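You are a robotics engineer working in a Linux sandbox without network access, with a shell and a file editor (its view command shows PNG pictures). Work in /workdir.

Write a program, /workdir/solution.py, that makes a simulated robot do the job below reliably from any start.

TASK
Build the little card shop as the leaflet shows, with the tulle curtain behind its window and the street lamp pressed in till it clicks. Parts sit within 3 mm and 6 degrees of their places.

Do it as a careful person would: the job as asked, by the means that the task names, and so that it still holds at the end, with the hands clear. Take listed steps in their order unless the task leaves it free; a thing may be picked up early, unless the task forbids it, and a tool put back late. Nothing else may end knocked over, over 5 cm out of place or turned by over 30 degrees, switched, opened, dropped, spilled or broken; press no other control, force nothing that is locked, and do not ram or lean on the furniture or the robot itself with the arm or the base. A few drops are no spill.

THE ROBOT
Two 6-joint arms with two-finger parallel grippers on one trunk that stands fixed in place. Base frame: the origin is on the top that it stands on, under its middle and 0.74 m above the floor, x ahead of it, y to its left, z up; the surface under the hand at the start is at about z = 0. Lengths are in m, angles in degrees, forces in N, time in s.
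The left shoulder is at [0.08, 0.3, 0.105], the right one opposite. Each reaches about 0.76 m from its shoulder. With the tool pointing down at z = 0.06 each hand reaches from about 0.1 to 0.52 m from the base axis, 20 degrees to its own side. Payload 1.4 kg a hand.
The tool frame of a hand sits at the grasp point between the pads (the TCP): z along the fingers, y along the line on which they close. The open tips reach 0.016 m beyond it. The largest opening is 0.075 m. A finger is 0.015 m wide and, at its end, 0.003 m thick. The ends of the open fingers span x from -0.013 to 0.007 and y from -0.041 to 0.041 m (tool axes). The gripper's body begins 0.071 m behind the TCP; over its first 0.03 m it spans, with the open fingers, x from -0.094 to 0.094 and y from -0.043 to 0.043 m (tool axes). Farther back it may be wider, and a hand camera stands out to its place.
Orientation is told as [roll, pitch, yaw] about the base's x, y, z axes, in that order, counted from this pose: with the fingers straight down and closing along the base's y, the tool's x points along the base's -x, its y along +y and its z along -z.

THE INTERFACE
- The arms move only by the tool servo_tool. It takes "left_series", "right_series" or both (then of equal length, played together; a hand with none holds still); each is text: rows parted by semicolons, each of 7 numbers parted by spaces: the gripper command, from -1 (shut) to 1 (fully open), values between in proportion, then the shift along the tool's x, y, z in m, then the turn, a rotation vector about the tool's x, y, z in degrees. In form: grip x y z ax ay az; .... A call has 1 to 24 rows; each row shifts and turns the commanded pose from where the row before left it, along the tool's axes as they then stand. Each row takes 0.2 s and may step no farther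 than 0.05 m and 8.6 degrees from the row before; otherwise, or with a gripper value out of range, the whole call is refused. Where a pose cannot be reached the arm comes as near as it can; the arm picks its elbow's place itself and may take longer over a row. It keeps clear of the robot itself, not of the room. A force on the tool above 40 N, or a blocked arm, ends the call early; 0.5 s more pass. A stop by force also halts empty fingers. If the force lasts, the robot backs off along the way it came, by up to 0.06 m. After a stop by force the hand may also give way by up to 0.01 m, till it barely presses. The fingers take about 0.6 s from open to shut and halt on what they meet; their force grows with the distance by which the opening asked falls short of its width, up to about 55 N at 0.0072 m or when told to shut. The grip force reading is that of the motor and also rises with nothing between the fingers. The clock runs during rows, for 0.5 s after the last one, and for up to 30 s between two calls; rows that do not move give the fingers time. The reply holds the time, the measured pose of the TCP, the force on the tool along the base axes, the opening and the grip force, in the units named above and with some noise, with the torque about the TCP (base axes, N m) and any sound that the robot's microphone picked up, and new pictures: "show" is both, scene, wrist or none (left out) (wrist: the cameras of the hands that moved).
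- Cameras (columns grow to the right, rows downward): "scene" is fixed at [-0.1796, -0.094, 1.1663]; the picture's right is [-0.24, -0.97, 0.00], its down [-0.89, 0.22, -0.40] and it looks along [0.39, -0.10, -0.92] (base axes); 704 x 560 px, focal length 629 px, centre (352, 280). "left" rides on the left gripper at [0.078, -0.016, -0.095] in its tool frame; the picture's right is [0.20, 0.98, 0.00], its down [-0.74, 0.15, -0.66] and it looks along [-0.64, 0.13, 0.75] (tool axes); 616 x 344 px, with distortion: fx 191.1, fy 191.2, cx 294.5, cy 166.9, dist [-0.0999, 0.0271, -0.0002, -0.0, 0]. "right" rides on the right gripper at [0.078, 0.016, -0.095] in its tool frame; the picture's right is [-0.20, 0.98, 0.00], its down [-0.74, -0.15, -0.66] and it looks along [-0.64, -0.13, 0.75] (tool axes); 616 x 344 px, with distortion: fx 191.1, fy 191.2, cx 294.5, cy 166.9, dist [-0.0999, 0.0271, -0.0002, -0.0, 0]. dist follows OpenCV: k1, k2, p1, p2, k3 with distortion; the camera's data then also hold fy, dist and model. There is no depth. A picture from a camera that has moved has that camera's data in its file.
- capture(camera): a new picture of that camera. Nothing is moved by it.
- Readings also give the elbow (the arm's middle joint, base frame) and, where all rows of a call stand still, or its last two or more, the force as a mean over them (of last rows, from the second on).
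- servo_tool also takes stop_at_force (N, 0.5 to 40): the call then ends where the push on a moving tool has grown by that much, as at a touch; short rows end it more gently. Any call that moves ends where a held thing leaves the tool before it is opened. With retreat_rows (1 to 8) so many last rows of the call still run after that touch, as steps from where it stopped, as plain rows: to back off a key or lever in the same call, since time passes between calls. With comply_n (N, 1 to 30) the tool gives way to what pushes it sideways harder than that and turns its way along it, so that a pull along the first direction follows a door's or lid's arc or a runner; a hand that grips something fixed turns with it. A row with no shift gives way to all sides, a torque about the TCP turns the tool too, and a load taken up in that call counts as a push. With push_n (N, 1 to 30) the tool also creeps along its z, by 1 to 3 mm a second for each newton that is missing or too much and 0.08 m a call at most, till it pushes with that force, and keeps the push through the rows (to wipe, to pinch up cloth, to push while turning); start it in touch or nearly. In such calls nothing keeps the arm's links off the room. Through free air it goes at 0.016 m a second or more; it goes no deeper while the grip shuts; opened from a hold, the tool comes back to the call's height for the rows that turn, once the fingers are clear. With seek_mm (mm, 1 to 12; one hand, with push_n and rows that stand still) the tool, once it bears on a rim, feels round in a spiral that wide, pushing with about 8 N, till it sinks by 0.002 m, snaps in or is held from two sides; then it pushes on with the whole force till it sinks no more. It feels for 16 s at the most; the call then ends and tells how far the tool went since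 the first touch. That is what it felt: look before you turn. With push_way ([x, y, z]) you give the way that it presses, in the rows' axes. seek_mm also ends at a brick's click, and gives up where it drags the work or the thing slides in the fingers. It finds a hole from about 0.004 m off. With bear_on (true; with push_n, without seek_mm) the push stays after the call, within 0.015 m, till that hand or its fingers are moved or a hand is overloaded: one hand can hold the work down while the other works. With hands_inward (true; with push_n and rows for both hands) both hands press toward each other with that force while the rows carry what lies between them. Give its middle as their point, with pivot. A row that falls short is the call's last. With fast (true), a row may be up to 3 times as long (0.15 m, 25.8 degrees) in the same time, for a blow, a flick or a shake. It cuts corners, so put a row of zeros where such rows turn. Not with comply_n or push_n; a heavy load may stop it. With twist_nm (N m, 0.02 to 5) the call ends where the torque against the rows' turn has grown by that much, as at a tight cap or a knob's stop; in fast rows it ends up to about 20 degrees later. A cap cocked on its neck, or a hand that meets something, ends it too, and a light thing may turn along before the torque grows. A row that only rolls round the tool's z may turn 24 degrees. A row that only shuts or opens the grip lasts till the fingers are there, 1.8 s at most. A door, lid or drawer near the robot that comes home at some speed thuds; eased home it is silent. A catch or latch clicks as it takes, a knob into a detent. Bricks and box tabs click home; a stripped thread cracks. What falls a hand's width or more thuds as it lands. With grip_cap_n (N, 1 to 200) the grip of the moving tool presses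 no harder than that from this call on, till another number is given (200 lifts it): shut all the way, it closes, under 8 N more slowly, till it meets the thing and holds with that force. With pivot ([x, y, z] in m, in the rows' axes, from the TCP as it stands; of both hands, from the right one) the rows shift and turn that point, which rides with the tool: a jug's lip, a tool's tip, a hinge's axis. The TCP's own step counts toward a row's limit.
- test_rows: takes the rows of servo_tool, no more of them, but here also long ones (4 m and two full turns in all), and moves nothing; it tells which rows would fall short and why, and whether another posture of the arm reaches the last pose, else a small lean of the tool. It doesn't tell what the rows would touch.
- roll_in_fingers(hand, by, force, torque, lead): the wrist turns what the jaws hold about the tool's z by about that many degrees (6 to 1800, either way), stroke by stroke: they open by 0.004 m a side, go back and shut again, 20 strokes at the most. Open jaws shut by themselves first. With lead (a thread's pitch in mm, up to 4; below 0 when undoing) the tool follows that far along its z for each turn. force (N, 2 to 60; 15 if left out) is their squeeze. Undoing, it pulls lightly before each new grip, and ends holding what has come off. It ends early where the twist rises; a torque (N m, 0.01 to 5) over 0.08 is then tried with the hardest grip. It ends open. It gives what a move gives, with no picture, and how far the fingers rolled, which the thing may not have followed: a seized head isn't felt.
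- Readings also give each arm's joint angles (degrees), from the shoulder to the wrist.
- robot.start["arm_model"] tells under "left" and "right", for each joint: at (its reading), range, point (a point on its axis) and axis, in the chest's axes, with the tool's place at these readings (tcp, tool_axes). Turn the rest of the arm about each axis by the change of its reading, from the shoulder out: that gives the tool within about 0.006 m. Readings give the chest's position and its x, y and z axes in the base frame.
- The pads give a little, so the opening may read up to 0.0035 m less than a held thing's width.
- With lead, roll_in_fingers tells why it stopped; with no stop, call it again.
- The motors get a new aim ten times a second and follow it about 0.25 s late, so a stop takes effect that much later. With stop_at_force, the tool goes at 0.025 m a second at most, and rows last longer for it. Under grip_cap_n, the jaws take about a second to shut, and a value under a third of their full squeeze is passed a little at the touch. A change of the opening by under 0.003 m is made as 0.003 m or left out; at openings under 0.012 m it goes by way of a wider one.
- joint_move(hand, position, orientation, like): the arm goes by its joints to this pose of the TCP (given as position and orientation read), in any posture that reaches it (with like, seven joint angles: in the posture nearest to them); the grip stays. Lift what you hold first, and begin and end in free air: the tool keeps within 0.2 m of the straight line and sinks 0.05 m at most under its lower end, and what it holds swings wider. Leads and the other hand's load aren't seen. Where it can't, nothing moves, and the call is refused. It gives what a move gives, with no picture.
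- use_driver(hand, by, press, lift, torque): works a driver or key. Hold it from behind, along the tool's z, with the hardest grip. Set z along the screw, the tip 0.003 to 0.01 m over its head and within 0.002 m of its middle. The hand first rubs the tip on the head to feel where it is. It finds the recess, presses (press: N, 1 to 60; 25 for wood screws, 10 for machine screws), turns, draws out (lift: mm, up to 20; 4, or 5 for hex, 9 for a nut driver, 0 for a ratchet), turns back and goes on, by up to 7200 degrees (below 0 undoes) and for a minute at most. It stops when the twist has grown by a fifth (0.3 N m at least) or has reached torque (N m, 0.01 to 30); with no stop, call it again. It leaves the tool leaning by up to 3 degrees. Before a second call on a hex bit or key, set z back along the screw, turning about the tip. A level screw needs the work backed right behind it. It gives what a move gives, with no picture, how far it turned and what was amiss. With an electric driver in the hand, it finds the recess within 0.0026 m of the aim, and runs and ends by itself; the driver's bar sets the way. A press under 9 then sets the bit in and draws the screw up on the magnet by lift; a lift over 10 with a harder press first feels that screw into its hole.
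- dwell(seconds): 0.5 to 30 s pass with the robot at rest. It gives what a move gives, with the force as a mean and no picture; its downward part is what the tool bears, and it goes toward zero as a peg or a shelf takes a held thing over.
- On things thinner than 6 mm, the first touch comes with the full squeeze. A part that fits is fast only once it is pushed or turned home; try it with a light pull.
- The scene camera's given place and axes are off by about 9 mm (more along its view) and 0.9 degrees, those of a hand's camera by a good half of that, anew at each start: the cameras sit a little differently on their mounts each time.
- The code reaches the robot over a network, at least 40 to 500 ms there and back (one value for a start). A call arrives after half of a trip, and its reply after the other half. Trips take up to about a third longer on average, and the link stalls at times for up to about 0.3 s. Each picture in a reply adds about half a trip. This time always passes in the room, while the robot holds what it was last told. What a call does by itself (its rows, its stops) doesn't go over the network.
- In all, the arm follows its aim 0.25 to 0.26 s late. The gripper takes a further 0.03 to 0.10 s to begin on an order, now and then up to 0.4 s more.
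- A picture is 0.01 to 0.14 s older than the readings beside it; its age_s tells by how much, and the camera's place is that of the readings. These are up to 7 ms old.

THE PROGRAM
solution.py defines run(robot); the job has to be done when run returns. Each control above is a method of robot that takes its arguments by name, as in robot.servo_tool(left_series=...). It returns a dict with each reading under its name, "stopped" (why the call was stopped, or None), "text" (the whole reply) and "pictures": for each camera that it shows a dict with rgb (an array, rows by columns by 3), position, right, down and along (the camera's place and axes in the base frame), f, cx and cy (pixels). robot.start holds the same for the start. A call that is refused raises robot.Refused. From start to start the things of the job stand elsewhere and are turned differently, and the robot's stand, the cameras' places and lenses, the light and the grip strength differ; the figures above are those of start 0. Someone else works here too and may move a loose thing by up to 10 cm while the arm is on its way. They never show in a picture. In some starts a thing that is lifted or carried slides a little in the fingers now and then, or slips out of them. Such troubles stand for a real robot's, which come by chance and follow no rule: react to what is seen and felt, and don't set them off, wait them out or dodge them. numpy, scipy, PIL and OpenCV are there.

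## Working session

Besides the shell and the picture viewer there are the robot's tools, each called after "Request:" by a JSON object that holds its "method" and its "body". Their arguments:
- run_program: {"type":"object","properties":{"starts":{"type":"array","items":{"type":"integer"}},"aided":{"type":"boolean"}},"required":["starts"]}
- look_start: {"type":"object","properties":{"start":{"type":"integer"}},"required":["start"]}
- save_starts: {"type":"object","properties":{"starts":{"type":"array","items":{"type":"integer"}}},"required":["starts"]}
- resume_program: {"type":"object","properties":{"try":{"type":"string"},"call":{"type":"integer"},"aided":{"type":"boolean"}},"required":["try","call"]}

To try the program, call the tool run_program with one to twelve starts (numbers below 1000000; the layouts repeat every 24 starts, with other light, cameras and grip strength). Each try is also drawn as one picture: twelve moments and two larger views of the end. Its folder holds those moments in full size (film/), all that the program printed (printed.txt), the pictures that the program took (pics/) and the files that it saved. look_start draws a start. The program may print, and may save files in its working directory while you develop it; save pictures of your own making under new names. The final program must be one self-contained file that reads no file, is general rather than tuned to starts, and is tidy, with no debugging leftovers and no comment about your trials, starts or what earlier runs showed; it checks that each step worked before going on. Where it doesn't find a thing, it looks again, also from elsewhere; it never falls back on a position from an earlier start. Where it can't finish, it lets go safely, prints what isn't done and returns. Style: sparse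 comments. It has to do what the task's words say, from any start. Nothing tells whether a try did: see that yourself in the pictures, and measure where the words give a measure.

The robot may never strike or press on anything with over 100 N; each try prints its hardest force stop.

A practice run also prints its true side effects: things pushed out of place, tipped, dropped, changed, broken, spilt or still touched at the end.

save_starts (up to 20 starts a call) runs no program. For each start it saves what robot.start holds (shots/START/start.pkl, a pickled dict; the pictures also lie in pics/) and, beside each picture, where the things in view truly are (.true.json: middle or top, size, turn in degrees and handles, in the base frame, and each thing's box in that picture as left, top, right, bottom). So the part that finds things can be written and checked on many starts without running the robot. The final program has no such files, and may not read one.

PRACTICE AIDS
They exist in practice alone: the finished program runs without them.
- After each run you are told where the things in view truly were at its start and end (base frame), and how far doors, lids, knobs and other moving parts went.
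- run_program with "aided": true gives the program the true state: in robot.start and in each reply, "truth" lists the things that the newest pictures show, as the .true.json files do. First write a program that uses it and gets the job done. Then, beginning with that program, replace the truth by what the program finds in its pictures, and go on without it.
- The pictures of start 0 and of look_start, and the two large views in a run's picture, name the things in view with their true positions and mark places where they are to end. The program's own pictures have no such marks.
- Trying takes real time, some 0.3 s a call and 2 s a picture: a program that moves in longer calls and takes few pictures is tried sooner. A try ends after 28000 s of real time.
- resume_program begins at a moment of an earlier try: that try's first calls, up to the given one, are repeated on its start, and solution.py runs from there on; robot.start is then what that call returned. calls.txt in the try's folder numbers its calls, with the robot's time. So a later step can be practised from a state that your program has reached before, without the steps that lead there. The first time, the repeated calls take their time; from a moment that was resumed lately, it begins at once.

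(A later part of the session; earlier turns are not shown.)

```bash
cd /workdir && wc -l src/*.py && cat src/a_geom.py src/b_shape.py src/c_parts.py
```

```text
  174 src/a_geom.py
  112 src/b_shape.py
  201 src/c_parts.py
  197 src/d_view.py
  142 src/e_board.py
   60 src/e_search.py
   28 src/f_calib.py
  225 src/g_arm.py
   65 src/h_plan.py
  300 src/i_bench.py
  250 src/j_build.py
  223 src/k_job.py
 1977 total
"""Builds the little card shop with the right arm and its hand camera.

Lengths are in mm and angles in degrees; poses are 4x4 matrices.
"""
import contextlib
import functools
import itertools
import math
import re

import cv2
import numpy as np
from scipy.optimize import least_squares
from scipy.spatial import cKDTree
from scipy.spatial.transform import Rotation


# ---------------------------------------------------------------- poses

EYE = np.eye(4)


def shift(x=0., y=0., z=0.):
    x, y, z = np.broadcast_arrays(x, y, z)
    T = np.tile(np.eye(4), x.shape + (1, 1))
    T[..., :3, 3] = np.stack([x, y, z], -1)
    return T


def turn(axis, angle):
    a = np.radians(angle)
    i, j = {'x': (1, 2), 'y': (2, 0), 'z': (0, 1)}[axis]
    T = np.tile(np.eye(4), np.shape(a) + (1, 1))
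    T[..., i, i] = T[..., j, j] = np.cos(a)
    T[..., j, i], T[..., i, j] = np.sin(a), -np.sin(a)
    return T


def frame(v):
    """Pose from a shift and a rotation vector."""
    v = np.asarray(v, float)
    T = shift(v[..., 0], v[..., 1], v[..., 2])
    R = Rotation.from_rotvec(v[..., 3:].reshape(-1, 3), degrees=True).as_matrix()
    T[..., :3, :3] = R.reshape(v.shape[:-1] + (3, 3))
    return T


def vector(T):
    w = Rotation.from_matrix(T[..., :3, :3].reshape(-1, 3, 3)).as_rotvec(degrees=True)
    return np.concatenate([T[..., :3, 3], w.reshape(T.shape[:-2] + (3,))], -1)


def inv(T):
    U = T.copy()
    U[..., :3, :3] = np.swapaxes(T[..., :3, :3], -1, -2)
    U[..., :3, 3] = -(U[..., :3, :3] @ T[..., :3, 3:])[..., 0]
    return U


def apply(T, X):
    """Points (n, 3) under one pose or a stack of poses."""
    return np.asarray(X, float) @ np.swapaxes(T[..., :3, :3], -1, -2) + T[..., None, :3, 3]


def unit(v):
    return v / (np.linalg.norm(v, axis=-1, keepdims=True) + 1e-12)


def wrap(angle):
    return (angle + 180) % 360 - 180


def yaw_of(T):
    return np.degrees(np.arctan2(T[..., 1, 0], T[..., 0, 0]))


def tilt_of(T):
    return np.degrees(np.arccos(np.clip(T[..., 2, 2], -1, 1)))


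def fallen(T):
    return tilt_of(T) > 25


def level(T, z):
    return shift(T[0, 3], T[1, 3], z) @ turn('z', yaw_of(T))


def grid(*axes):
    return np.stack(np.meshgrid(*axes, indexing='ij'), -1).reshape(-1, len(axes)).astype(float)


def span(reach, step):
    n = round(reach / step)
    return np.arange(-n, n + 1) * step


# ---------------------------------------------------------------- the arm

DOWN = turn('y', 180)
BASE = np.array([60., -300., 0.])
WRIST_TO_TCP = shift(44, 0, 166.3)
LOWEST = np.array([-148, -88, 27, -88, 2, -118.])
HIGHEST = np.array([173, 118, 175, 88, 178, 118.])
MOUNT = np.array([[-.20277, -.73895, -.64252, 76.71], [.97923, -.15286, -.13323, 16.4],
                  [.00023, -.65619, .7546, -93.86], [0, 0, 0, 1]])
MOUNT = frame(vector(MOUNT))


def from_base(T):
    return np.linalg.norm(T[..., :2, 3] - BASE[:2], axis=-1)


class Kinematics:
    """The arm as its motors read it or, given a calibration, as it truly stands.

    A calibration holds six joint offsets, the camera's shift and turn on its mount,
    and the height and lean of the arm's stand.
    """

    def __init__(self, calibration=None):
        self.values = x = np.zeros(15) if calibration is None else calibration
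        self.give = 0 if calibration is None else np.array([0, .35, 0, -.48, -.35, 0])
        self.mount = MOUNT @ frame(x[6:12])
        self.stand = shift(*BASE) @ shift(230) @ frame([0, 0, *x[12:], 0]) @ shift(-230)

    def error(self, q):
        lean = q - 90 * np.eye(6)[4]
        lean[..., 3] = q[..., 1:4].sum(-1) - 180
        return self.values[:6] + self.give * np.sin(np.radians(lean))

    def links(self, q):
        """Frames of the shoulder, elbow, forearm end and TCP."""
        q = np.asarray(q, float)
        q = np.moveaxis(q + self.error(q), -1, 0)
        shoulder = self.stand @ turn('z', q[0]) @ shift(20, 0, 105) @ turn('y', q[1])
        elbow = shoulder @ shift(0, 0, 264) @ turn('y', q[2] - 90)
        forearm = elbow @ shift(245, 0, 60) @ turn('y', q[3] - 90)
        wrist = forearm @ shift(0, 0, -74) @ turn('x', 90 - q[4]) @ turn('z', -q[5]) @ DOWN
        return shoulder, elbow, forearm, wrist @ WRIST_TO_TCP

    def pose(self, q):
        return self.links(q)[-1]

    def joints(self, T):
        """Motor angles for poses of the TCP, NaN where out of reach."""
        W = inv(self.stand) @ T @ inv(WRIST_TO_TCP)
        x, y, z = np.moveaxis(W[..., :3, 3], -1, 0)
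        swing = np.degrees(np.arctan2(y, x))
        M = turn('z', -swing) @ W @ DOWN
        pitch = np.arctan2(M[..., 0, 2], M[..., 2, 2])
        out, up = np.hypot(x, y) - 20 + 74 * np.sin(pitch), z - 105 + 74 * np.cos(pitch)
        a, b = 264, math.hypot(245, 60)
        cos = (out ** 2 + up ** 2 - a * a - b * b) / (2 * a * b)
        bend = np.arccos(np.where(np.abs(cos) < 1.01, cos.clip(-1, 1), np.nan))
        q2 = np.degrees(np.arctan2(out, up) - np.arctan2(b * np.sin(bend), a + b * np.cos(bend)))
        q3 = np.degrees(bend + math.atan2(60, 245))
        q = np.stack([swing, q2, q3, np.degrees(pitch) + 180 - q2 - q3,
                      90 + np.degrees(np.arcsin(np.clip(M[..., 1, 2], -1, 1))),
                      -np.degrees(np.arctan2(M[..., 1, 0], M[..., 1, 1]))], -1)
        return q - self.error(q - self.values[:6])

    def room(self, q):
        """Degrees left to the nearest joint limit."""
        low = LOWEST + np.maximum(-self.values[:6] - 2, 0)
        high = HIGHEST - np.maximum(self.values[:6] - 2, 0)
        return np.nan_to_num(np.minimum(q - low, high - q).min(-1), nan=-99)

    def jacobian(self, q, point):
        """Motion, in its own axes, of a frame fixed to the tool, per degree of each joint."""
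        return vector(inv(self.pose(q) @ point) @ self.pose(q + .01 * np.eye(6)) @ point).T / .01


MOTORS = Kinematics()


# ---------------------------------------------------------------- shapes

def box(x0, x1, y0, y1, z0, z1):
    return np.array([oblong(x0, x1, y0, y1, z) for z in (z0, z1)])


def oblong(x0, x1, y0, y1, z):
    return np.array([(x0, y0, z), (x1, y0, z), (x1, y1, z), (x0, y1, z)], float)


def circle(r, z, x=0., y=0., sides=24):
    a = np.arange(sides) * 2 * np.pi / sides
    return np.stack([x + r * np.cos(a), y + r * np.sin(a), z + 0 * a], -1)


def lathe(*profile):
    return np.array([circle(r, z) for r, z in profile])


def upright(outline, y):
    return np.array([(x, y, z) for x, z in outline], float)


def panel(outline, thickness=3.):
    return np.array([upright(outline, y) for y in (thickness / 2, -thickness / 2)])


class Shape:
    """Solids lofted through convex rings, and marks (closed outlines) on their faces."""

    def __init__(self, lofts, marks=(), step=1.5):
        edges, self.pieces, self.lofts, self.marks = [], [], lofts, marks
        for rings in lofts:
            beside = np.roll(rings, -1, 1)
            sides = unit(np.cross(beside[1:] - rings[:-1], rings[1:] - beside[:-1]))
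            axis = unit(np.cross(rings[0] - rings[0].mean(0), beside[0] - rings[0]).sum(0))
            cap = np.tile(axis, (1, rings.shape[1], 1))
            faces = np.concatenate([-cap, sides, cap])
            edges.append(np.concatenate([rings, beside, faces[:-1], faces[1:]], -1))
            edges.append(np.concatenate([rings[:-1], rings[1:], np.roll(sides, 1, 1), sides], -1))
            for low, high, n in zip(rings, rings[1:], sides):
                if (high[0] - low[0]) @ axis > .01:
                    n, corners = np.vstack([n, -axis, axis]), np.vstack([low, high])
                    middle = corners.mean(0)
                    self.pieces.append((n, (corners @ n.T).max(0), middle,
                                        np.linalg.norm(corners - middle, axis=1).max()))
        for outline, normal in marks:
            n = np.tile(normal, (len(outline), 1))
            edges.append(np.hstack([outline, np.roll(outline, -1, 0), n, n]))
        marked = sum(len(outline) for outline, _ in marks)
        a, b, n1, n2 = np.split(np.vstack([e.reshape(-1, 12) for e in edges]), 4, 1)
        sharp = ((n1 * n2).sum(1) < .8) | (np.arange(len(a)) >= len(a) - marked)
        length = np.linalg.norm(b - a, axis=1)
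        count = np.ceil(length / step).astype(int)
        k = np.repeat(np.arange(len(a)), count)
        t = np.concatenate([(np.arange(c) + .5) / max(c, 1) for c in count])
        self.points = a[k] + (b - a)[k] * t[:, None]
        self.along = (b - a)[k] / count[k, None]
        self.normals, self.sharp = np.stack([n1[k], n2[k]]), sharp[k]
        self.corners = np.vstack([rings.reshape(-1, 3) for rings in lofts])
        self.low, self.high = self.corners.min(0), self.corners.max(0)
        solid = np.vstack([self.corners, self.points[k < len(a) - marked]])
        self.hull = solid[np.unique(np.round(solid / 4), axis=0, return_index=True)[1]]

    def depth(self, eye, X, grow):
        """How far along the sight lines from the eye to X the shape is met, as a share of them."""
        ray = X - eye
        length = np.linalg.norm(ray, axis=1)
        ray, met = ray / length[:, None], length.copy()
        for n, d, middle, radius in self.pieces:
            ahead = np.clip(ray @ (middle - eye), 0, length)
            k = np.flatnonzero(np.linalg.norm(eye + ray * ahead[:, None] - middle, axis=1)
                               < radius + 2 * abs(grow))
            rate = ray[k] @ n.T + 1e-12
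            t = (d + grow - n @ eye) / rate
            enter = np.where(rate < 0, t, 0).max(1)
            met[k] = np.where(enter < np.minimum(np.where(rate > 0, t, 1e9).min(1), met[k]), enter, met[k])
        return met / length

    def hides(self, eye, X, grow):
        return self.depth(eye, X, grow) < 1

    def distance(self, X, limit=30.):
        out = np.full(X.shape[:-1], limit)
        near = ((X > self.low - limit) & (X < self.high + limit)).all(-1)
        if near.any():
            X = X[near].T
            out[near] = np.min([(n @ X - d[:, None]).max(0) for n, d, _, _ in self.pieces], 0)
        return np.minimum(out, limit)


def joined(placed):
    """One shape from (shape, pose) pairs."""
    if len(placed) == 1:
        return placed[0][0]
    return Shape([apply(T, rings) for shape, T in placed for rings in shape.lofts],
                 [(apply(T, outline), T[:3, :3] @ n) for shape, T in placed for outline, n in shape.marks], step=3)


def separation(shape, poses, obstacles):
    """Least distance between a shape at each of the poses and the (shape, pose) obstacles."""
    out = np.full(len(poses), 30.)
    for other, T in obstacles:
        local = inv(T) @ poses
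        corners = apply(local, shape.corners)
        k = ((corners.max(1) > other.low - 30) & (corners.min(1) < other.high + 30)).all(1)
        if k.any():
            out[k] = np.min([out[k], other.distance(apply(local[k], shape.hull)).min(1),
                             shape.distance(apply(inv(local[k]), other.hull)).min(1)], 0)
    return out


# ---------------------------------------------------------------- the kit

FLOOR, POST_TOP, RAIL_TOP, RACK_FLOOR, RIDGE, LANTERN = 16., 101., 18., 6., 46., 63.
UP = (0, 0, 1)
POSTS = list(itertools.product((-72, 72), (-22, 62)))
SOCKETS = [oblong(-53.5, -14.5, 23.5, 44.5, FLOOR), oblong(-7.5, 59.5, -10, -6, FLOOR),
           oblong(-58.5, -17.5, -41, -37, FLOOR), circle(11.5, FLOOR, 26, 14),
           circle(10.5, FLOOR, 6, -58), circle(10.5, FLOOR, 46, -58), circle(9.5, FLOOR, -80, -60)]


def rectangle(x0, x1, z0, z1):
    return [(x0, z0), (x1, z0), (x1, z1), (x0, z1)]


def arch(radius, centre, x=0.):
    a = np.linspace(0, np.pi, 13)
    return [(x - radius, 0), (x + radius, 0), *zip(x + radius * np.cos(a), centre + radius * np.sin(a))]


def card(width, height, *openings):
    return Shape([panel(rectangle(-width / 2, width / 2, 0, height))],
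                 [(upright(m, side * 1.5), (0, side, 0)) for m in openings for side in (1, -1)], step=2)


PLINTH = Shape([box(-100, 100, -80, 80, 0, FLOOR)]
               + [box(x - 7, x + 7, y - 7, y + 7, FLOOR, POST_TOP) for x, y in POSTS],
               [(outline, UP) for outline in SOCKETS], step=3)
RACK = Shape([box(-88, 88, -130, 130, 0, RACK_FLOOR)]
             + [box(-80, 80, y - 8, y + 8, RACK_FLOOR, RAIL_TOP) for y in span(112, 56)],
             [(oblong(-80, 80, y - 2, y + 2, RAIL_TOP), UP) for y in span(112, 56)], step=4)
REAR_WALL, SIDE_WALL, SIGN = card(137, 84), card(77, 84), card(56, 36)
FRONT_WALL = card(137, 84, arch(16, 45, -38), rectangle(-4, 56, 14, 68))
CURTAIN = card(66, 78, rectangle(-28, 28, 14, 69))
GATE = Shape([panel(arch(20, 48))])
CARDS = CURTAIN, GATE, SIGN
COUNTER = Shape([box(-19, 19, -10, 10, 0, 34)])
CHIMNEY = Shape([box(-9, 9, -9, 9, 0, 34)])
DRESS_FORM = Shape([lathe((11, 0), (11, 7), (2.5, 10), (2.5, 19.5), (13, 19.5), (11.3, 30), (7.2, 42),
                          (9.7, 54), (9.5, 60.6), (2.5, 64), (2.5, 70))])
LAMP = Shape([lathe((9, 0), (9, 12), (3.8, 16.7), (3.8, 55.3), (6.6, 55.3), (7.4, 68.3), (8.7, 68.3), (.3, 76))])
POT = Shape([lathe((10, 0), (10, 14), (11.7, 18), (11.7, 23), (9.7, 28))])
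ROOF = Shape([np.array([oblong(-85, 85, -55, 55, 0), oblong(-85, 85, -55, 55, 6),
                        oblong(-56, 56, -18, 18, 30)]), box(-52, 52, -15, 15, 30, RIDGE)],
             [(oblong(-44.5, 12.5, -2, 2, RIDGE), UP), (oblong(25.5, 44.5, -9.5, 9.5, RIDGE), UP)], step=2)

# What the hand keeps out of: the leaflets, the scene camera's pole and the arm's own foot.
ROOM = Shape([np.array([oblong(480, 700, -1000, 500, 0), oblong(640, 700, -1000, 500, 280)]),
              box(-60, 55, -55, 55, 0, 500)], step=20)
ARM_FOOT = Shape([lathe((42, 0), (42, 150)) + BASE, box(-40, 40, -102, 102, 0, 8) + BASE], step=8)
UPPER_ARM = Shape([box(-35, 35, -40, 40, -30, 290)], step=20)
CAMERA = Shape([box(-10, 100, -5, 38, -140, -85)], step=8)


@functools.cache
def hand_shape(gap):
    """The fingers at an opening and the gripper's body, in the tool's frame."""
    sections = [(-70, -92, 23), (-60, -84, 23), (-48, -68, 23), (-25, -41, 12.5), (-11, -26, 7.5), (15, -7, 3)]
    fingers = [np.array([oblong(back, 6, *sorted([side * gap / 2, side * (gap / 2 + thick)]), z)
                         for z, back, thick in sections]) for side in (1, -1)]
    return Shape(fingers + [box(-96, 6, -44, 44, -101, -69), box(-80, -10, -35, 35, -200, -101)], step=3)


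# Shade, redness and blueness (logarithms, against the bare table), then the spread of each.
RED, BRICK = (-1.2, 1, .25, .5, .3, .2), (-1.05, .42, -.25, .3, .15, .25)
SLATE, BLACK = (-.85, .1, .1, .2, .07, .07), (-1.45, .08, .03, .45, .12, .15)
IRON, GLOW = (-1.6, -.03, 0, .5, .1, .15), (-.15, .02, -.35, .3, .08, .15)
CLAY, ROSE = (-1.05, .5, -.45, .3, .15, .35), (-1.05, .4, .26, .6, .22, .13)
GREY, PALE = (-.5, -.01, .19, .35, .05, .05), (0, -.05, .16, .2, .05, .05)
PINK, GREEN = (-.47, .2, .11, .2, .12, .07), (-.43, -.1, -.03, .2, .12, .07)
WOOD, HOLE = (-.35, .15, -.2, .25, .07, .13), (-1.7, .1, .2, .6, .17, .1)


def dots(colour, xs, ys, zs):
    return [(point, colour) for point in grid(xs, ys, zs)]


PAINT = {
    PLINTH: dots(PALE, [-40, -15, 26, 75], [-68], [FLOOR]),
    RACK: dots(WOOD, [-80, 80], [-84, -28, 28, 84], [RACK_FLOOR]),
    REAR_WALL: dots(PINK, [-55, -20, 20, 55], [0], [54]),
    SIDE_WALL: dots(GREEN, [-20, 20], [0], [54]),
    COUNTER: dots(RED, [-15, 0, 15], [0], [10, 32]),
    CHIMNEY: dots(BRICK, [0], [0], [6, 16]) + dots(SLATE, [0], [0], [33]),
    DRESS_FORM: dots(BLACK, [0], [0], [4, 25, 42, 56]),
    LAMP: dots(IRON, [0], [0], [6, 25, 42]) + dots(GLOW, [0], [0], [61]),
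    POT: dots(CLAY, [0], [0], [4, 14]) + dots(ROSE, [0], [0], [28]),
    ROOF: (dots(GREY, [-45, -30, 0, 18], [-9, 9], [RIDGE]) + dots(HOLE, [35], [0], [RIDGE])
           + dots(PALE, [-70, 0, 70], [-40, 40], [15])),
}


# For parts that may fall over: how they come to lie, and at what heights they are gripped then.
ON_END, ON_FACE, ON_HEAD = turn('y', 90), turn('x', 90), turn('y', 180)
FALLEN = {COUNTER: ([ON_END, ON_FACE, ON_HEAD], [22, 26, 17, 12]), CHIMNEY: ([ON_END, ON_HEAD], [22, 26, 17, 12]),
          POT: ([turn('y', 85)], [20, 17]), DRESS_FORM: ([turn('y', 95)], [56]), LAMP: ([ON_END], [66])}


def attitudes(shape):
    """The ways in which a shape rests with its middle over the origin, upright first."""
    out = [EYE]
    for R in FALLEN.get(shape, [[]])[0]:
        corners = apply(R, shape.corners)
        out.append(shift(*-(corners.min(0) + corners.max(0))[:2] / 2, -corners[:, 2].min()) @ R)
    return out


def jams(shape, side):
    """Poses of a card that has one corner in its slot and rides on the rim with the other."""
    out, lean = grid(range(1, 17, 2), span(12, 2)).T
    half = shape.high[0]
    return (shift(z=4) @ turn('x', lean) @ shift(side * (half - out), 0, -4)
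            @ turn('y', side * np.degrees(np.arctan2(8, 2 * half - out))) @ shift(-side * half))


class Thing:
    """Something that rests on the table, on another thing or in the hand; turns: its symmetry."""

    def __init__(self, name, shape, turns=1):
        self.name, self.shape, self.turns, self.round = name, shape, turns, turns > 4
        self.base, self.local, self.dropped = None, None, False

    @property
    def pose(self):
        return self.local if self.base is None else self.base.pose @ self.local

    @property
    def middle(self):
        return apply(self.pose, [(self.shape.low + self.shape.high) / 2])[0]

    def put(self, pose, base=None):
        self.base, self.local = base, pose if base is None else inv(base.pose) @ pose


class Site:
    """A place for a part: where it enters its host (None: the table), and how far it goes in."""

    def __init__(self, host, mouth, depth, attitude=EYE):
        self.host, self.mouth, self.depth, self.attitude = host, mouth, depth, attitude
        self.local = shift(*mouth) @ shift(z=-depth) @ attitude

    @property
    def pose(self):
        return self.local if self.host is None else self.host.pose @ self.local

    def turned(self, angle):
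        return Site(self.host, self.mouth, self.depth, self.attitude @ turn('z', angle))


class Part(Thing):
    """A piece of the kit; holds: the (x, z) at which it may be gripped, best first.

    A card is noted as upright in its slot; sway tells how far its top leans out of that.
    """

    def __init__(self, name, shape, turns, home, holds, slot=None):
        super().__init__(name, shape, turns)
        self.home, self.holds, self.slot = home, np.array(holds), slot
        self.seated, self.settings, self.failures, self.sway, self.bias = False, 0, [], 0, 0

    @property
    def play(self):
        """By how much the fingers open wider than the part to pick it up."""
        return max(20, 2 * abs(self.sway) + 9)

    @property
    def depth(self):
        """How deep it sits in what carries it."""
        return next((site.depth for site in (self.home, self.slot) if site and site.host is self.base), 0)


def kit(plinth, rack):
    """The parts in the leaflet's order."""
    def floor(x, y):
        return Site(plinth, (x, y, FLOOR), 8)

    def grooves(x, y, yaw=0):
        return Site(plinth, (x, y, POST_TOP), POST_TOP - FLOOR, turn('z', yaw))

    def slot(x, y):
        return Site(rack, (x, y, RAIL_TOP), RAIL_TOP - RACK_FLOOR)
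    roof = Part('roof', ROOF, 1, Site(plinth, (0, 20, POST_TOP), 6), grid([0, 15, -15], [47]))
    side = grid([0, 10, -10], [70, 77])
    front = [(-17, 76), (0, 80), (-17, 67), (-17, 58), (-32, 76), (20, 80)]
    return [
        Part('counter', COUNTER, 2, floor(-34, 34), grid([0, 7], [31, 36])),
        Part('dress form', DRESS_FORM, 24, floor(26, 14), [(0, 54), (0, 63)]),
        Part('curtain', CURTAIN, 2, floor(26, -8), grid([18, -18], [77]), slot(40, -112)),
        Part('rear wall', REAR_WALL, 2, grooves(0, 62), grid([0, 20, -20], [66, 76, 56]), slot(0, 112)),
        Part('left wall', SIDE_WALL, 2, grooves(-72, 20, 90), side, slot(-40, 0)),
        Part('right wall', SIDE_WALL, 2, grooves(72, 20, 90), side, slot(40, -56)),
        Part('gate', GATE, 2, floor(-38, -39), [(0, 60)], slot(-50, -112)),
        Part('front wall', FRONT_WALL, 1, grooves(0, -22), front, slot(0, 56)),
        Part('left pot', POT, 24, floor(6, -58), [(0, 27)]),
        Part('right pot', POT, 24, floor(46, -58), [(0, 27)]),
        Part('lamp', LAMP, 24, floor(-80, -60), [(0, 23), (0, LANTERN)]),
        roof,
        Part('chimney', CHIMNEY, 4, Site(roof, (35, 0, RIDGE), 8), grid([0], [28, 33])),
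        Part('sign', SIGN, 2, Site(roof, (-16, 0, RIDGE), 8), grid([0, 10, -10], [31, 34]), slot(-45, -56)),
    ]
```

```bash
cd /workdir && cat src/g_arm.py src/h_plan.py
```

```text
# ---------------------------------------------------------------- motion

LAG = np.array([.2, .45, .42, .27, .4, .33])
PARKED = np.array([0, 10, 70, 80, 90, 0.])
MOST_SAG = np.array([.6, 2, 3, 1.5, .6, .6])
STIFFNESS = np.array([80, 80, 80, 40, 10, 10.])
SIDESTEPS = np.vstack([(0, 0)] + [circle(r, 0, sides=10)[:, :2] for r in (7, 15, 25, 36)])


class Trouble(Exception):
    """A step did not go as it should."""


class NoWay(Trouble):
    """A motion could not be planned."""


class Astray(Trouble):
    def __init__(self, thing):
        super().__init__(f'the {thing.name} is not where it was')
        self.thing = thing


def servo_rows(path, opening):
    poses = MOTORS.pose(path)
    return ['%.4f %.6f %.6f %.6f %.4f %.4f %.4f' % (min(opening / 37.5 - 1, 1), *v[:3] / 1000, *v[3:])
            for v in vector(inv(poses[:-1]) @ poses[1:])]


class Arm:
    """The right arm; q is what its motors read and aim what they were last told."""

    def __init__(self, robot):
        self.robot, self.model, self.clicked = robot, Kinematics(USUAL), False
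        self.note(robot.start)
        self.aim, self.opening = self.q, self.gap
        self.sag, self.in_step = np.array([0, .45, -.5, .2, 0, 0]), False

    def note(self, reply):
        roll, pitch, yaw = reply['right_orientation']
        self.q = MOTORS.joints(shift(*np.asarray(reply['right_position']) * 1000) @ turn('z', yaw)
                               @ turn('y', pitch) @ turn('x', roll) @ DOWN)
        self.gap, self.reply = max(reply['right_finger_gap'] * 1000, 0), reply
        self.clicked |= any(word in reply.get('text', '') for word in ('snap', 'click'))

    @property
    def pose(self):
        return self.model.pose(self.q)

    def send(self, path, **options):
        """Plays joint angles as rows, with more rows between those far apart; tells whether all were reached."""
        aims, reached = [self.aim], True
        for q in np.reshape(path, (-1, 6)):
            step = vector(inv(MOTORS.pose(aims[-1])) @ MOTORS.pose(q))
            size = max(np.linalg.norm(step[:3]) / 32, np.linalg.norm(step[3:]) / 7,
                       np.abs(q - aims[-1]).max() / 8)
            aims.extend(np.linspace(aims[-1], q, int(size) + 2)[1:])
        rows = servo_rows(aims, self.opening)
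        for i in range(0, len(rows), 24):
            self.note(self.robot.servo_tool(right_series=';'.join(rows[i:i + 24]), **options))
            if self.reply['stopped']:
                self.aim, self.in_step = self.q, False
                raise Trouble(self.reply['stopped'])
            reached &= 'out of reach' not in self.reply['text']
        self.aim, self.in_step = (aims[-1], self.in_step) if reached else (self.q - self.sag, False)
        return reached

    def go(self, path, free=True, **options):
        """Follows a path, allowing for each joint's sag and friction; in free air it learns the sag."""
        path = np.reshape(path, (-1, 6))
        steps = np.diff(np.vstack([self.q, path]), axis=0)
        if self.send(path - self.sag + LAG * np.clip(steps / .12, -1, 1), **options) and free:
            self.learn(self.q - path[-1], .6 * (np.abs(steps[-1]) > .4))
        if free and np.linalg.norm(self.pose[:3, 3] - self.model.pose(path[-1])[:3, 3]) > 18:
            self.in_step = False
            raise Trouble('the hand did not get where it was sent')

    def falls_short(self, path):
        """Asks the robot whether it can follow a path, on which its own body may be in the way."""
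        path = np.vstack([np.linspace(self.aim, path[0], 9)[:-1], np.subtract(path[-17:], self.sag)])
        text = self.robot.test_rows(right_series=';'.join(servo_rows(path, self.opening)))['text']
        return any(int(row) > 7 for row in re.findall(r'\d+', text.split('(')[0]))

    def learn(self, error, gain):
        """Adds to the sag, but not what a nearly straight elbow makes of a tiny error in reach."""
        straight = np.clip((60 - self.q[2]) / 20, 0, 1)
        error = error - straight * error[2] * np.array([0, -.5, 1, -.5, 0, 0])
        self.sag = np.clip(self.sag + gain * error, -MOST_SAG, MOST_SAG)

    def nudge(self, step):
        """Moves some joints by a little, each with a run-up, while friction holds the others."""
        q, moved = self.q + step, step != 0
        rest = np.where(moved, q - self.sag, self.aim)
        self.send(rest + moved * (LAG * np.c_[[-1, -1, 1, 1, 0]] - np.c_[[.5, .5, 0, 0, 0]]))
        self.learn(self.q - q, .4 * moved)

    def ease(self):
        """Takes the strain off the joints."""
        self.send(self.q - self.sag)

    def dip(self, angle):
        """Turns the shoulder alone, which lowers or raises the hand along a known arc."""
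        aim = np.tile(self.aim, (3, 1))
        aim[:, 1] = self.q[1] - self.sag[1] + np.sign(angle) * LAG[1] + angle * np.array([.4, .8, 1])
        self.send(aim)

    def press(self, point, force):
        """Bears straight down with a force at a frame fixed to the tool."""
        down = -(self.pose @ point)[2, :3]
        turns = np.degrees(np.degrees(force * down @ self.model.jacobian(self.q, point)[:3] / 1000) / STIFFNESS)
        self.send(np.linspace(self.aim, self.q - self.sag + turns + LAG * np.clip(turns, -1, 1), 4)[1:])

    def set_aim(self):
        """Ties the servo's aim to a known pose; for free air only."""
        self.aim, T = self.q, MOTORS.pose(self.q)
        angles = Rotation.from_matrix((T @ DOWN)[:3, :3]).as_euler('xyz', degrees=True)
        self.note(self.robot.joint_move(hand='right', position=(T[:3, 3] / 1000).tolist(),
                                        orientation=angles.tolist(),
                                        like=self.reply['right_joint angles']))
        self.in_step = True

    def fingers(self, opening):
        self.opening = opening
        self.send(self.aim, grip_cap_n=200)

    def slacken(self):
        """Holds on with hardly any force."""
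        self.send([self.aim] * 4, grip_cap_n=1)

    def look(self):
        return View(self.robot.capture(camera='right')['pictures']['right'], self.gap, self.model)


def within_reach(model, hands, pivots, most):
    """Leans poses outward about the pivots by as little as the joints allow.

    Gives the joint angles (NaN where no lean will do) and the lean.
    """
    angles = np.arange(0, most + .1, .4)
    wrist = (hands @ inv(WRIST_TO_TCP))[..., :3, 3] - BASE
    hinge = shift(*np.moveaxis(pivots, -1, 0)) @ turn('z', np.degrees(np.arctan2(wrist[..., 1], wrist[..., 0])))
    q = model.joints(hinge[..., None, :, :] @ turn('y', -angles) @ (inv(hinge) @ hands)[..., None, :, :])
    ok = model.room(q) > 1
    first = ok.argmax(-1)
    q = np.take_along_axis(q, first[..., None, None], -2)[..., 0, :]
    return np.where(ok.any(-1)[..., None], q, np.nan), angles[first]


def straight(a, b, step=8.):
    """Poses from a (left out) to b."""
    v = vector(inv(a) @ b)
    n = int(max(np.linalg.norm(v[:3]) / step, np.linalg.norm(v[3:]) / step * 2)) + 1
    return a @ frame(np.linspace(0, 1, n + 1)[1:, None] * v)


class Space:
    """Knows what stands in the way of the hand and its load."""

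    def __init__(self, model, obstacles, gap, load=None):
        self.model, self.obstacles = model, obstacles + [(ROOM, np.eye(4))]
        self.bodies = [(hand_shape(round(gap)), np.eye(4)), (CAMERA, np.eye(4))] + ([load] if load else [])
        self.corners = np.vstack([apply(T, shape.corners) for shape, T in self.bodies])

    def height(self, hands):
        return apply(hands, self.corners)[..., 2].min(-1)

    def from_foot(self, q):
        """How far the hand is from the arm's foot, and its camera from the upper arm."""
        shoulder, *_, hands = MOTORS.links(q)
        x, y, _ = apply(inv(shoulder) @ hands, [(75, 20, -126)])[:, 0].T
        return np.min([np.hypot(x - 22, y) - 29] + [separation(shape, hands @ T, [(ARM_FOOT, EYE)])
                                                    for shape, T in self.bodies if shape is not CAMERA], 0)

    def clearance(self, q):
        q = np.reshape(q, (-1, 6))
        shoulder, elbow, forearm, hands = self.model.links(q)
        out = [separation(shape, hands @ T, self.obstacles) for shape, T in self.bodies] + [self.from_foot(q)]
        bones = np.concatenate([apply(shoulder, grid([0], [0], range(100, 265, 40))),
                                apply(elbow, grid(range(0, 245, 40), [0], [50])),
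                                forearm[:, None, :3, 3]], 1)
        out += [shape.distance(apply(inv(T), bones), 65).min(1) - 35 for shape, T in self.obstacles]
        return np.min(out, 0)

    def clearance_between(self, a, b):
        """The least clearance on each of the ways from joint angles a to b."""
        return self.clearance(np.linspace(a, b, 5)[1:]).reshape(4, -1).min(0)

    def column(self, q, ceiling):
        """Joint angles that lift the hand from q till all of it is over the ceiling.

        It steps aside where the joints or the arm's foot do not let it go straight up.
        """
        path, T = [q], self.model.pose(q)
        foot = self.corners[apply(T, self.corners)[:, 2].argmin()]
        while self.height(T) < ceiling:
            ways = shift(*SIDESTEPS.T, min(15, ceiling + 1 - self.height(T))) @ T
            q, lean = within_reach(self.model, ways, apply(ways, [foot])[:, 0], 10)
            k = np.flatnonzero(np.isfinite(q).all(1))
            if not len(k) or len(path) > 20:
                raise NoWay('no way up for the hand')
            if k[0] or lean[0] > 3 or self.from_foot(q[:1])[0] < 30:
                cost = ((SIDESTEPS[k] ** 2).sum(1) / 200 + lean[k] / 3 - self.from_foot(q[k]) / 4
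                        + 20 * np.exp(-self.clearance_between(path[-1], q[k]) / 2.5))
                k = k[cost.argsort()]
            path.append(q[k[0]])
            T = self.model.pose(path[-1])

    def route(self, a, b, ceiling):
        """Joint angles from a to b, with the forearm raised so as to pass over everything."""
        need = min(self.clearance([a, b]).min(), 25) - 1
        floor = min(self.height(self.model.pose([a, b])).min(), ceiling) - 1
        direct = np.linspace(a, b, int(np.abs(b - a).max() / 6) + 2)
        bow = (np.sin(np.linspace(0, np.pi, len(direct)))[:, None] ** .6).round(6)
        paths = [direct - bow * [0, shoulder, elbow - shoulder * .7, 0, 0, 0]
                 for elbow, shoulder in sorted(grid(range(0, 41, 4), range(0, 31, 10)).tolist(), key=sum)]
        high = [np.r_[q[0], PARKED[1:5], q[5]] for q in (a, b)]
        paths.append(np.vstack([np.linspace(*leg, 12) for leg in zip([a] + high, high + [b])]))
        for q in paths:
            if (self.model.room(q[1:]).min() > min(self.model.room(a), 0)
                    and self.height(self.model.pose(q)).min() > floor and self.clearance(q).min() > need):
                return q[1:]
        raise NoWay('no free way for the arm')


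# ---------------------------------------------------------------- choosing a grasp

def by_tips(pose):
    """Tells whether only the fingertips can get at a part: it has fallen, or stands right at the arm's foot."""
    return bool(fallen(pose) or from_base(pose) < 82)


def grasps(part, tips):
    """Poses of the TCP in a part's frame, the side and tilt of each, and how poor a hold each is."""
    step = 15 if part.round else 90 if part.shape in (COUNTER, CHIMNEY) else 180
    holds = grid([0], FALLEN[part.shape][1]) if tips else part.holds
    side, tilt, k = grid(range(0, 360, step), span(175 if tips else 55, 5), range(len(holds))).T
    x, z = holds[k.astype(int)].T
    cost = np.hypot((x - x[0]) / 25, (z - z[0]) / 8) + (0 if tips else (tilt / 25) ** 2)
    if part.shape is LAMP and not tips:
        cost += (z < LANTERN) * (tilt / 10) ** 2
    return shift(x, 0, z) @ turn('z', side) @ turn('y', tilt) @ DOWN @ shift(z=-11 * tips), side, tilt, cost


def width(part, grasp):
    """The part's breadth between the fingers."""
    corners = part.shape.corners
    return 2 * apply(inv(grasp), corners[corners[:, 2] > min(grasp[2, 3] - 14, corners[:, 2].max() - 1)])[:, 1].max()


def site_cost(model, obstacles, part, site, poses, rise, play):
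    """How awkward each grasp is for a part at a site, with the fingers open by play."""
    sites, hands = shift(z=[0, rise]) @ site, site @ poses
    q, lean = within_reach(model, sites[:, None] @ poses, sites[:, None, :3, 3], 4)
    cost = 2 * np.exp(-model.room(q).min(0).clip(0) / 3) + 2 * lean[0] + lean[1] + (hands[:, 2, 1] / .25) ** 2
    rolled = model.room(q + np.sign(q) * [0, 0, 0, 0, 0, 4]).min(0)
    cost[(rolled < 1) | (hands[:, 2, 2] > -.5) | (np.abs(hands[:, 2, 1]) > .4)] = np.inf
    gaps = np.round([width(part, G) + play for G in poses])
    for gap in np.unique(gaps):
        k, space = (gaps == gap) & np.isfinite(cost), Space(model, obstacles, gap)
        if k.any():
            clear = np.minimum(space.clearance(q[0, k]), space.height(hands[k]))
            cost[k] += np.where(clear > 1, 6 * np.exp(-clear.clip(0) / 2.5), np.inf)
            cost[k] += (30 - space.from_foot(q[0, k])) / 4
    return cost


def rank_grasps(model, obstacles, part, start, depth, site):
    """(cost, grasp, site) for the ways to carry a part from start, where it sits that deep, to a site; best first."""
    poses, side, tilt, cost = grasps(part, by_tips(start))
    for grasp in part.failures:
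        cost += 4 * (np.linalg.norm(vector(inv(grasp) @ poses), axis=1) < 12)
    take = cost + site_cost(model, obstacles, part, start, poses, depth + 6, part.play)
    if np.isinf(take).all():
        return []
    if part.shape is LAMP and site.depth:
        # Held by its lantern it swings; held by its foot it goes in only part of the way.
        leave = site_cost(model, obstacles, part, shift(z=6) @ site.pose, poses, 6, 11) + 9 * (poses[:, 2, 3] == LANTERN)
    else:
        leave = site_cost(model, obstacles, part, site.pose, poses, site.depth + 4, 11)
    i, j = np.flatnonzero(np.isfinite(take)), np.flatnonzero(np.isfinite(leave))
    i, j = (index[k] for index, k in zip((i, j), np.nonzero(tilt[i, None] == tilt[j])))
    spin = side[j] - side[i]
    same = (spin * part.turns % 360 == 0) & (np.abs(turn('z', spin) @ poses[i] - poses[j]).max((1, 2)) < .1)
    i, j, spin = i[same], j[same], spin[same]
    best = np.argsort(take[i] + leave[j])
    best = best[np.sort(np.unique(i[best], return_index=True)[1])][:200]
    return [(take[i[k]] + leave[j[k]], poses[i[k]], site.turned(spin[k])) for k in best]
```

```bash
cd /workdir && cat src/j_build.py
```

```text
# ---------------------------------------------------------------- picking up and setting in

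# Offsets along and across the fingers at which a mouth is felt for; the third finds its rim.
FEEL = [(0, 0), (0, 0), (0, 4.5), (0, 0), (1.6, 0), (-1.6, 0), (0, 1.4), (0, -1.4), (3.2, 0), (-3.2, 0),
        (1.6, 1.4), (-1.6, -1.4), (-1.6, 1.4), (1.6, -1.4), (4.8, 0), (-4.8, 0)]


class Handler(Bench):
    """Moves one part at a time; site is where the part in the hand is to go."""

    def __init__(self, robot):
        super().__init__(robot)
        self.site = self.grasp = self.grip = self.imprint = None
        self.twist, self.missing, self.unchecked, self.shaken = 1, [], [], False

    def take(self, part, grasp):
        """Notes how a part lies in the fingers that have just closed on it, and how it shows there."""
        arm = self.arm
        off = vector(inv(arm.pose) @ part.pose @ grasp)
        self.load, self.grasp, self.grip = part, grasp, arm.gap
        part.seated, part.dropped, part.sway = False, False, 0
        part.base, part.local = arm, frame(off * [1, 0, 1, 0, 1, 0]) @ inv(grasp)
        view, lean = arm.look(), 1 if part.round else .15
        screens = self.screens(view, part)
        shown, _ = fit(part.shape, part.local, [(view, view.hand, screens)],
                       (span(3, .5), span(1, .5), 0, 0, 0, 0), (2, .6, .15, lean + .3, lean, .3), about=grasp)
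        self.imprint = Imprint(view, part.shape, shown, screens)
        self.shown = shown
        if not part.slot:
            part.local = shown

    def check_load(self, view):
        self.load.local = self.imprint.follow(view, self.obstacles()) @ self.load.local

    def spot(self, part, views, reach):
        """Renews the pose of a part that is about to be picked up."""
        if part.base in (self.plinth, self.rack):
            self.track(part.base, views)
        elif not self.locate(part.base or part, views, 1.5 if part.base else reach, 0 if part.base else reach):
            raise Astray(part.base or part)

    def approach(self, part, grasp):
        """Joint angles down to where the fingertips are just over a part, and from there on to the grasp."""
        hand = part.pose @ grasp
        way = self.way_down(hand, hand[:3, 3])
        over = self.space().height(self.arm.model.pose(way)) > apply(part.pose, part.shape.corners)[:, 2].max() + 7
        return way[over], way[over.sum() - 1:]

    def reach_for(self, part, grasp):
        arm, way = self.arm, self.approach(part, grasp)[1]
        goal = arm.model.pose(way[-1])
        for _ in range(3):
            if np.linalg.norm((arm.pose - goal)[:3, 3]) > 2:
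                arm.go(way, stop_at_force=15)
                arm.ease()
                way = arm.model.joints(straight(arm.pose, goal))

    def straddle(self, part, grasp):
        """Lowers the open fingers astride a card that leans, so that they will close on it upright."""
        top = shift(*grasp[:3, 3])
        point = inv(grasp) @ top
        self.hover(part, point, part.pose @ top, 22, True)
        self.track(part.base, [self.arm.look()])
        self.alight(part, point, part.pose @ top @ shift(y=part.bias), 0)
        self.arm.ease()

    def close_on(self, part, grasp, reach):
        arm, breadth = self.arm, width(part, grasp)
        arm.opening = breadth + part.play
        self.travel(self.approach(part, grasp)[0][0])
        views = [arm.look()]
        try:
            self.spot(part, views, 9)
        except Astray:
            views = self.circle_round(part.middle, 2, 150, 260)
            self.spot(part, views, 9)
            self.travel(self.approach(part, grasp)[0][0])
        arm.go(self.approach(part, grasp)[0])
        views.append(arm.look())
        self.spot(part, views, 4.5)
        reach(part, grasp)
        arm.fingers(0)
        if abs(arm.gap + 1 - breadth) > 1.5 + breadth / 6:
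            raise Trouble('the fingers did not close on it')
        self.take(part, grasp)

    def lift(self, depth):
        """Draws the part in the hand out of its seat and up."""
        start = self.load.pose
        self.arm.go([self.carry_to(T) for T in straight(start, shift(z=depth + 4) @ start, 4)])
        self.rise()
        self.check_load(self.arm.look())

    def carry_to(self, pose):
        """Joint angles that bring the part in the hand to a pose."""
        return self.joints(pose @ inv(self.load.local), pose[:3, 3])

    def sight(self):
        """Renews the poses of the part in the hand and of what it goes into."""
        view = self.arm.look()
        self.check_load(view)
        if self.load.shape is not ROOF:
            self.track(self.site.host, [view])

    def line_up(self):
        """Brings the part in the hand to just over its mouth."""
        def way():
            over = shift(z=self.site.depth + 10) @ self.site.pose
            return self.way_down(over @ inv(self.load.local), over[:3, 3])
        self.travel(way()[0])
        self.sight()
        self.arm.go(way())
        self.sight()

    def landing(self, part, point, target):
        """Where the shoulder alone would bring a frame fixed to the tool down to the level of a target.

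        Gives the other joints' errors there, the same in mm, the shoulder's turn, and its turn per mm.
        """
        model, q = self.arm.model, self.arm.q.copy()
        J = model.jacobian(q, point)
        for _ in range(3):
            miss = vector(inv(target) @ model.pose(q) @ point)
            q[1] -= miss[2] / J[2, 1]
        J = model.jacobian(q, point)
        used = [0, 1, 3] if part.round else [0, 1, 3, 5]
        rows = [0, 1, 2, 5][:len(used)]
        error = np.zeros(6)
        error[used] = np.linalg.solve(J[rows][:, used], miss[rows])
        error[1] = 0
        lever = np.hypot(J[0], J[1]) + np.abs(np.radians(J[5])) * part.shape.high[0]
        return error, np.abs(error) * lever, q[1] - self.arm.q[1], -1 / J[2, 1]

    def hover(self, part, point, target, height, free):
        """Goes to where a turn of the shoulder alone brings the point down by a height, to the target."""
        self.arm.ease()
        q = self.joints(target @ inv(point), target[:3, 3])
        self.arm.go(q - [0, height * self.landing(part, point, target)[3], 0, 0, 0, 0], free=free)
        self.arm.ease()

    def alight(self, part, point, target, beyond):
        """Takes fine aim from where the hand hovers, and lets it down."""
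        for within in np.linspace(.3, .6, 8):
            error, size, *_ = self.landing(part, point, target)
            if size.max() < within:
                break
            self.arm.nudge(-error * (size >= within))
        *_, drop, per_mm = self.landing(part, point, target)
        self.arm.dip(drop + beyond * per_mm)

    def offset(self):
        """Where the part in the hand is against its seat."""
        return (self.load.pose - self.site.pose)[:3, 3]

    def lower(self, height, **options):
        """Moves the part in the hand straight to a height above its seat."""
        x, y, now = self.offset()
        heights = np.linspace(now, height, int(abs(now - height) / 5) + 3)[1:]
        self.arm.go([self.carry_to(shift(x, y, h) @ self.site.pose) for h in heights], free=False, **options)

    def try_mouth(self, x, y, look):
        """Lets the part down at an offset from its mouth; gives how far it went in."""
        part, site = self.load, self.site
        mouth = shift(x, y, site.depth)
        self.hover(part, part.local, site.pose @ mouth, 4, look)
        if look:
            self.sight()
        self.alight(part, part.local, site.pose @ mouth, 4)
        self.lower(site.depth - 10)
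        return site.depth - self.offset()[2]

    def enter(self):
        """Lowers the part into its mouth, feeling round for it where it is not met at once."""
        part, site = self.load, self.site
        enough = {ROOF: 4.3, LAMP: 3.9}.get(part.shape, 5.2 if site.depth < 10 else 6.3)
        across = np.degrees(np.arctan2(-part.local[1, 0], part.local[1, 1]))
        for n, (x, y, _) in enumerate(apply(turn('z', across), np.c_[FEEL, np.zeros(len(FEEL))])):
            sunk = self.try_mouth(x, y, n % 3 == 0)
            if sunk > enough:
                return
            self.lower(site.depth + (14 if n < 2 else 4) + max(-sunk, 0))
            if n == 2 and sunk < -.5:
                part.local = part.local @ shift(z=sunk - 1.5)
                view = self.arm.look()
                self.imprint = Imprint(view, part.shape, part.local, self.screens(view, part))
        self.missing.append(site.host.base or site.host)
        raise Trouble('it would not go in')

    def wedge(self):
        """Twists a card in its loose slot till both its ends bear, so that it stays upright."""
        T, roll = self.load.pose, self.arm.q[5]
        self.twist = math.copysign(5, roll if abs(roll) > 105 else -self.twist)
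        goal = T @ turn('z', self.twist - yaw_of(inv(self.site.pose) @ T))
        self.arm.go([self.carry_to(U) for U in straight(T, goal, 2)], free=False)

    def click_in(self):
        """Presses the lamp home; a lamp held by its foot is first taken anew by its lantern."""
        arm, lamp = self.arm, self.load
        held_at = inv(lamp.local)[2, 3]
        if held_at < LANTERN - 20:
            arm.ease()
            arm.ease()
            arm.fingers(self.grip + 11)
            lamp.local = lamp.local @ shift(z=held_at - LANTERN)
            self.lower(2)
            arm.ease()
            arm.fingers(0)
            self.grip, view = arm.gap, arm.look()
            self.imprint = Imprint(view, lamp.shape, lamp.local, self.screens(view, lamp))
        for force in (8, 14, 20, 26, 32, 38):
            if not arm.clicked and arm.gap > 10 and np.linalg.norm(self.offset()) < 10:
                arm.press(lamp.local, force)
        if not arm.clicked:
            raise Trouble('it did not click')

    def release(self):
        part, site, arm = self.load, self.site, self.arm
        arm.ease()
        arm.ease()
        if part.slot:
            arm.slacken()
        arm.fingers(self.grip + 11)
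        self.load, part.base, part.local = None, site.host, site.local
        part.seated, part.dropped = site.host is part.home.host, bool(fallen(site.local))
        part.settings += part.seated

    def settle(self):
        """Presses the part in the hand to the bottom of its seat and lets go of it."""
        part, site = self.load, self.site
        if part.shape is LAMP and site.depth:
            self.click_in()
        elif site.depth:
            self.arm.press(part.local, 6)
        if part.shape in CARDS and site.host is not self.rack:
            self.wedge()
        self.release()
        self.unchecked += [part] * bool(site.depth)
        self.shaken |= part.seated
        self.rise()

    def set_in(self):
        self.line_up()
        self.arm.clicked = False
        if self.site.depth:
            self.enter()
        if not 0 < self.site.depth < 10:
            self.lower(-3, stop_at_force=18)
        self.settle()
```

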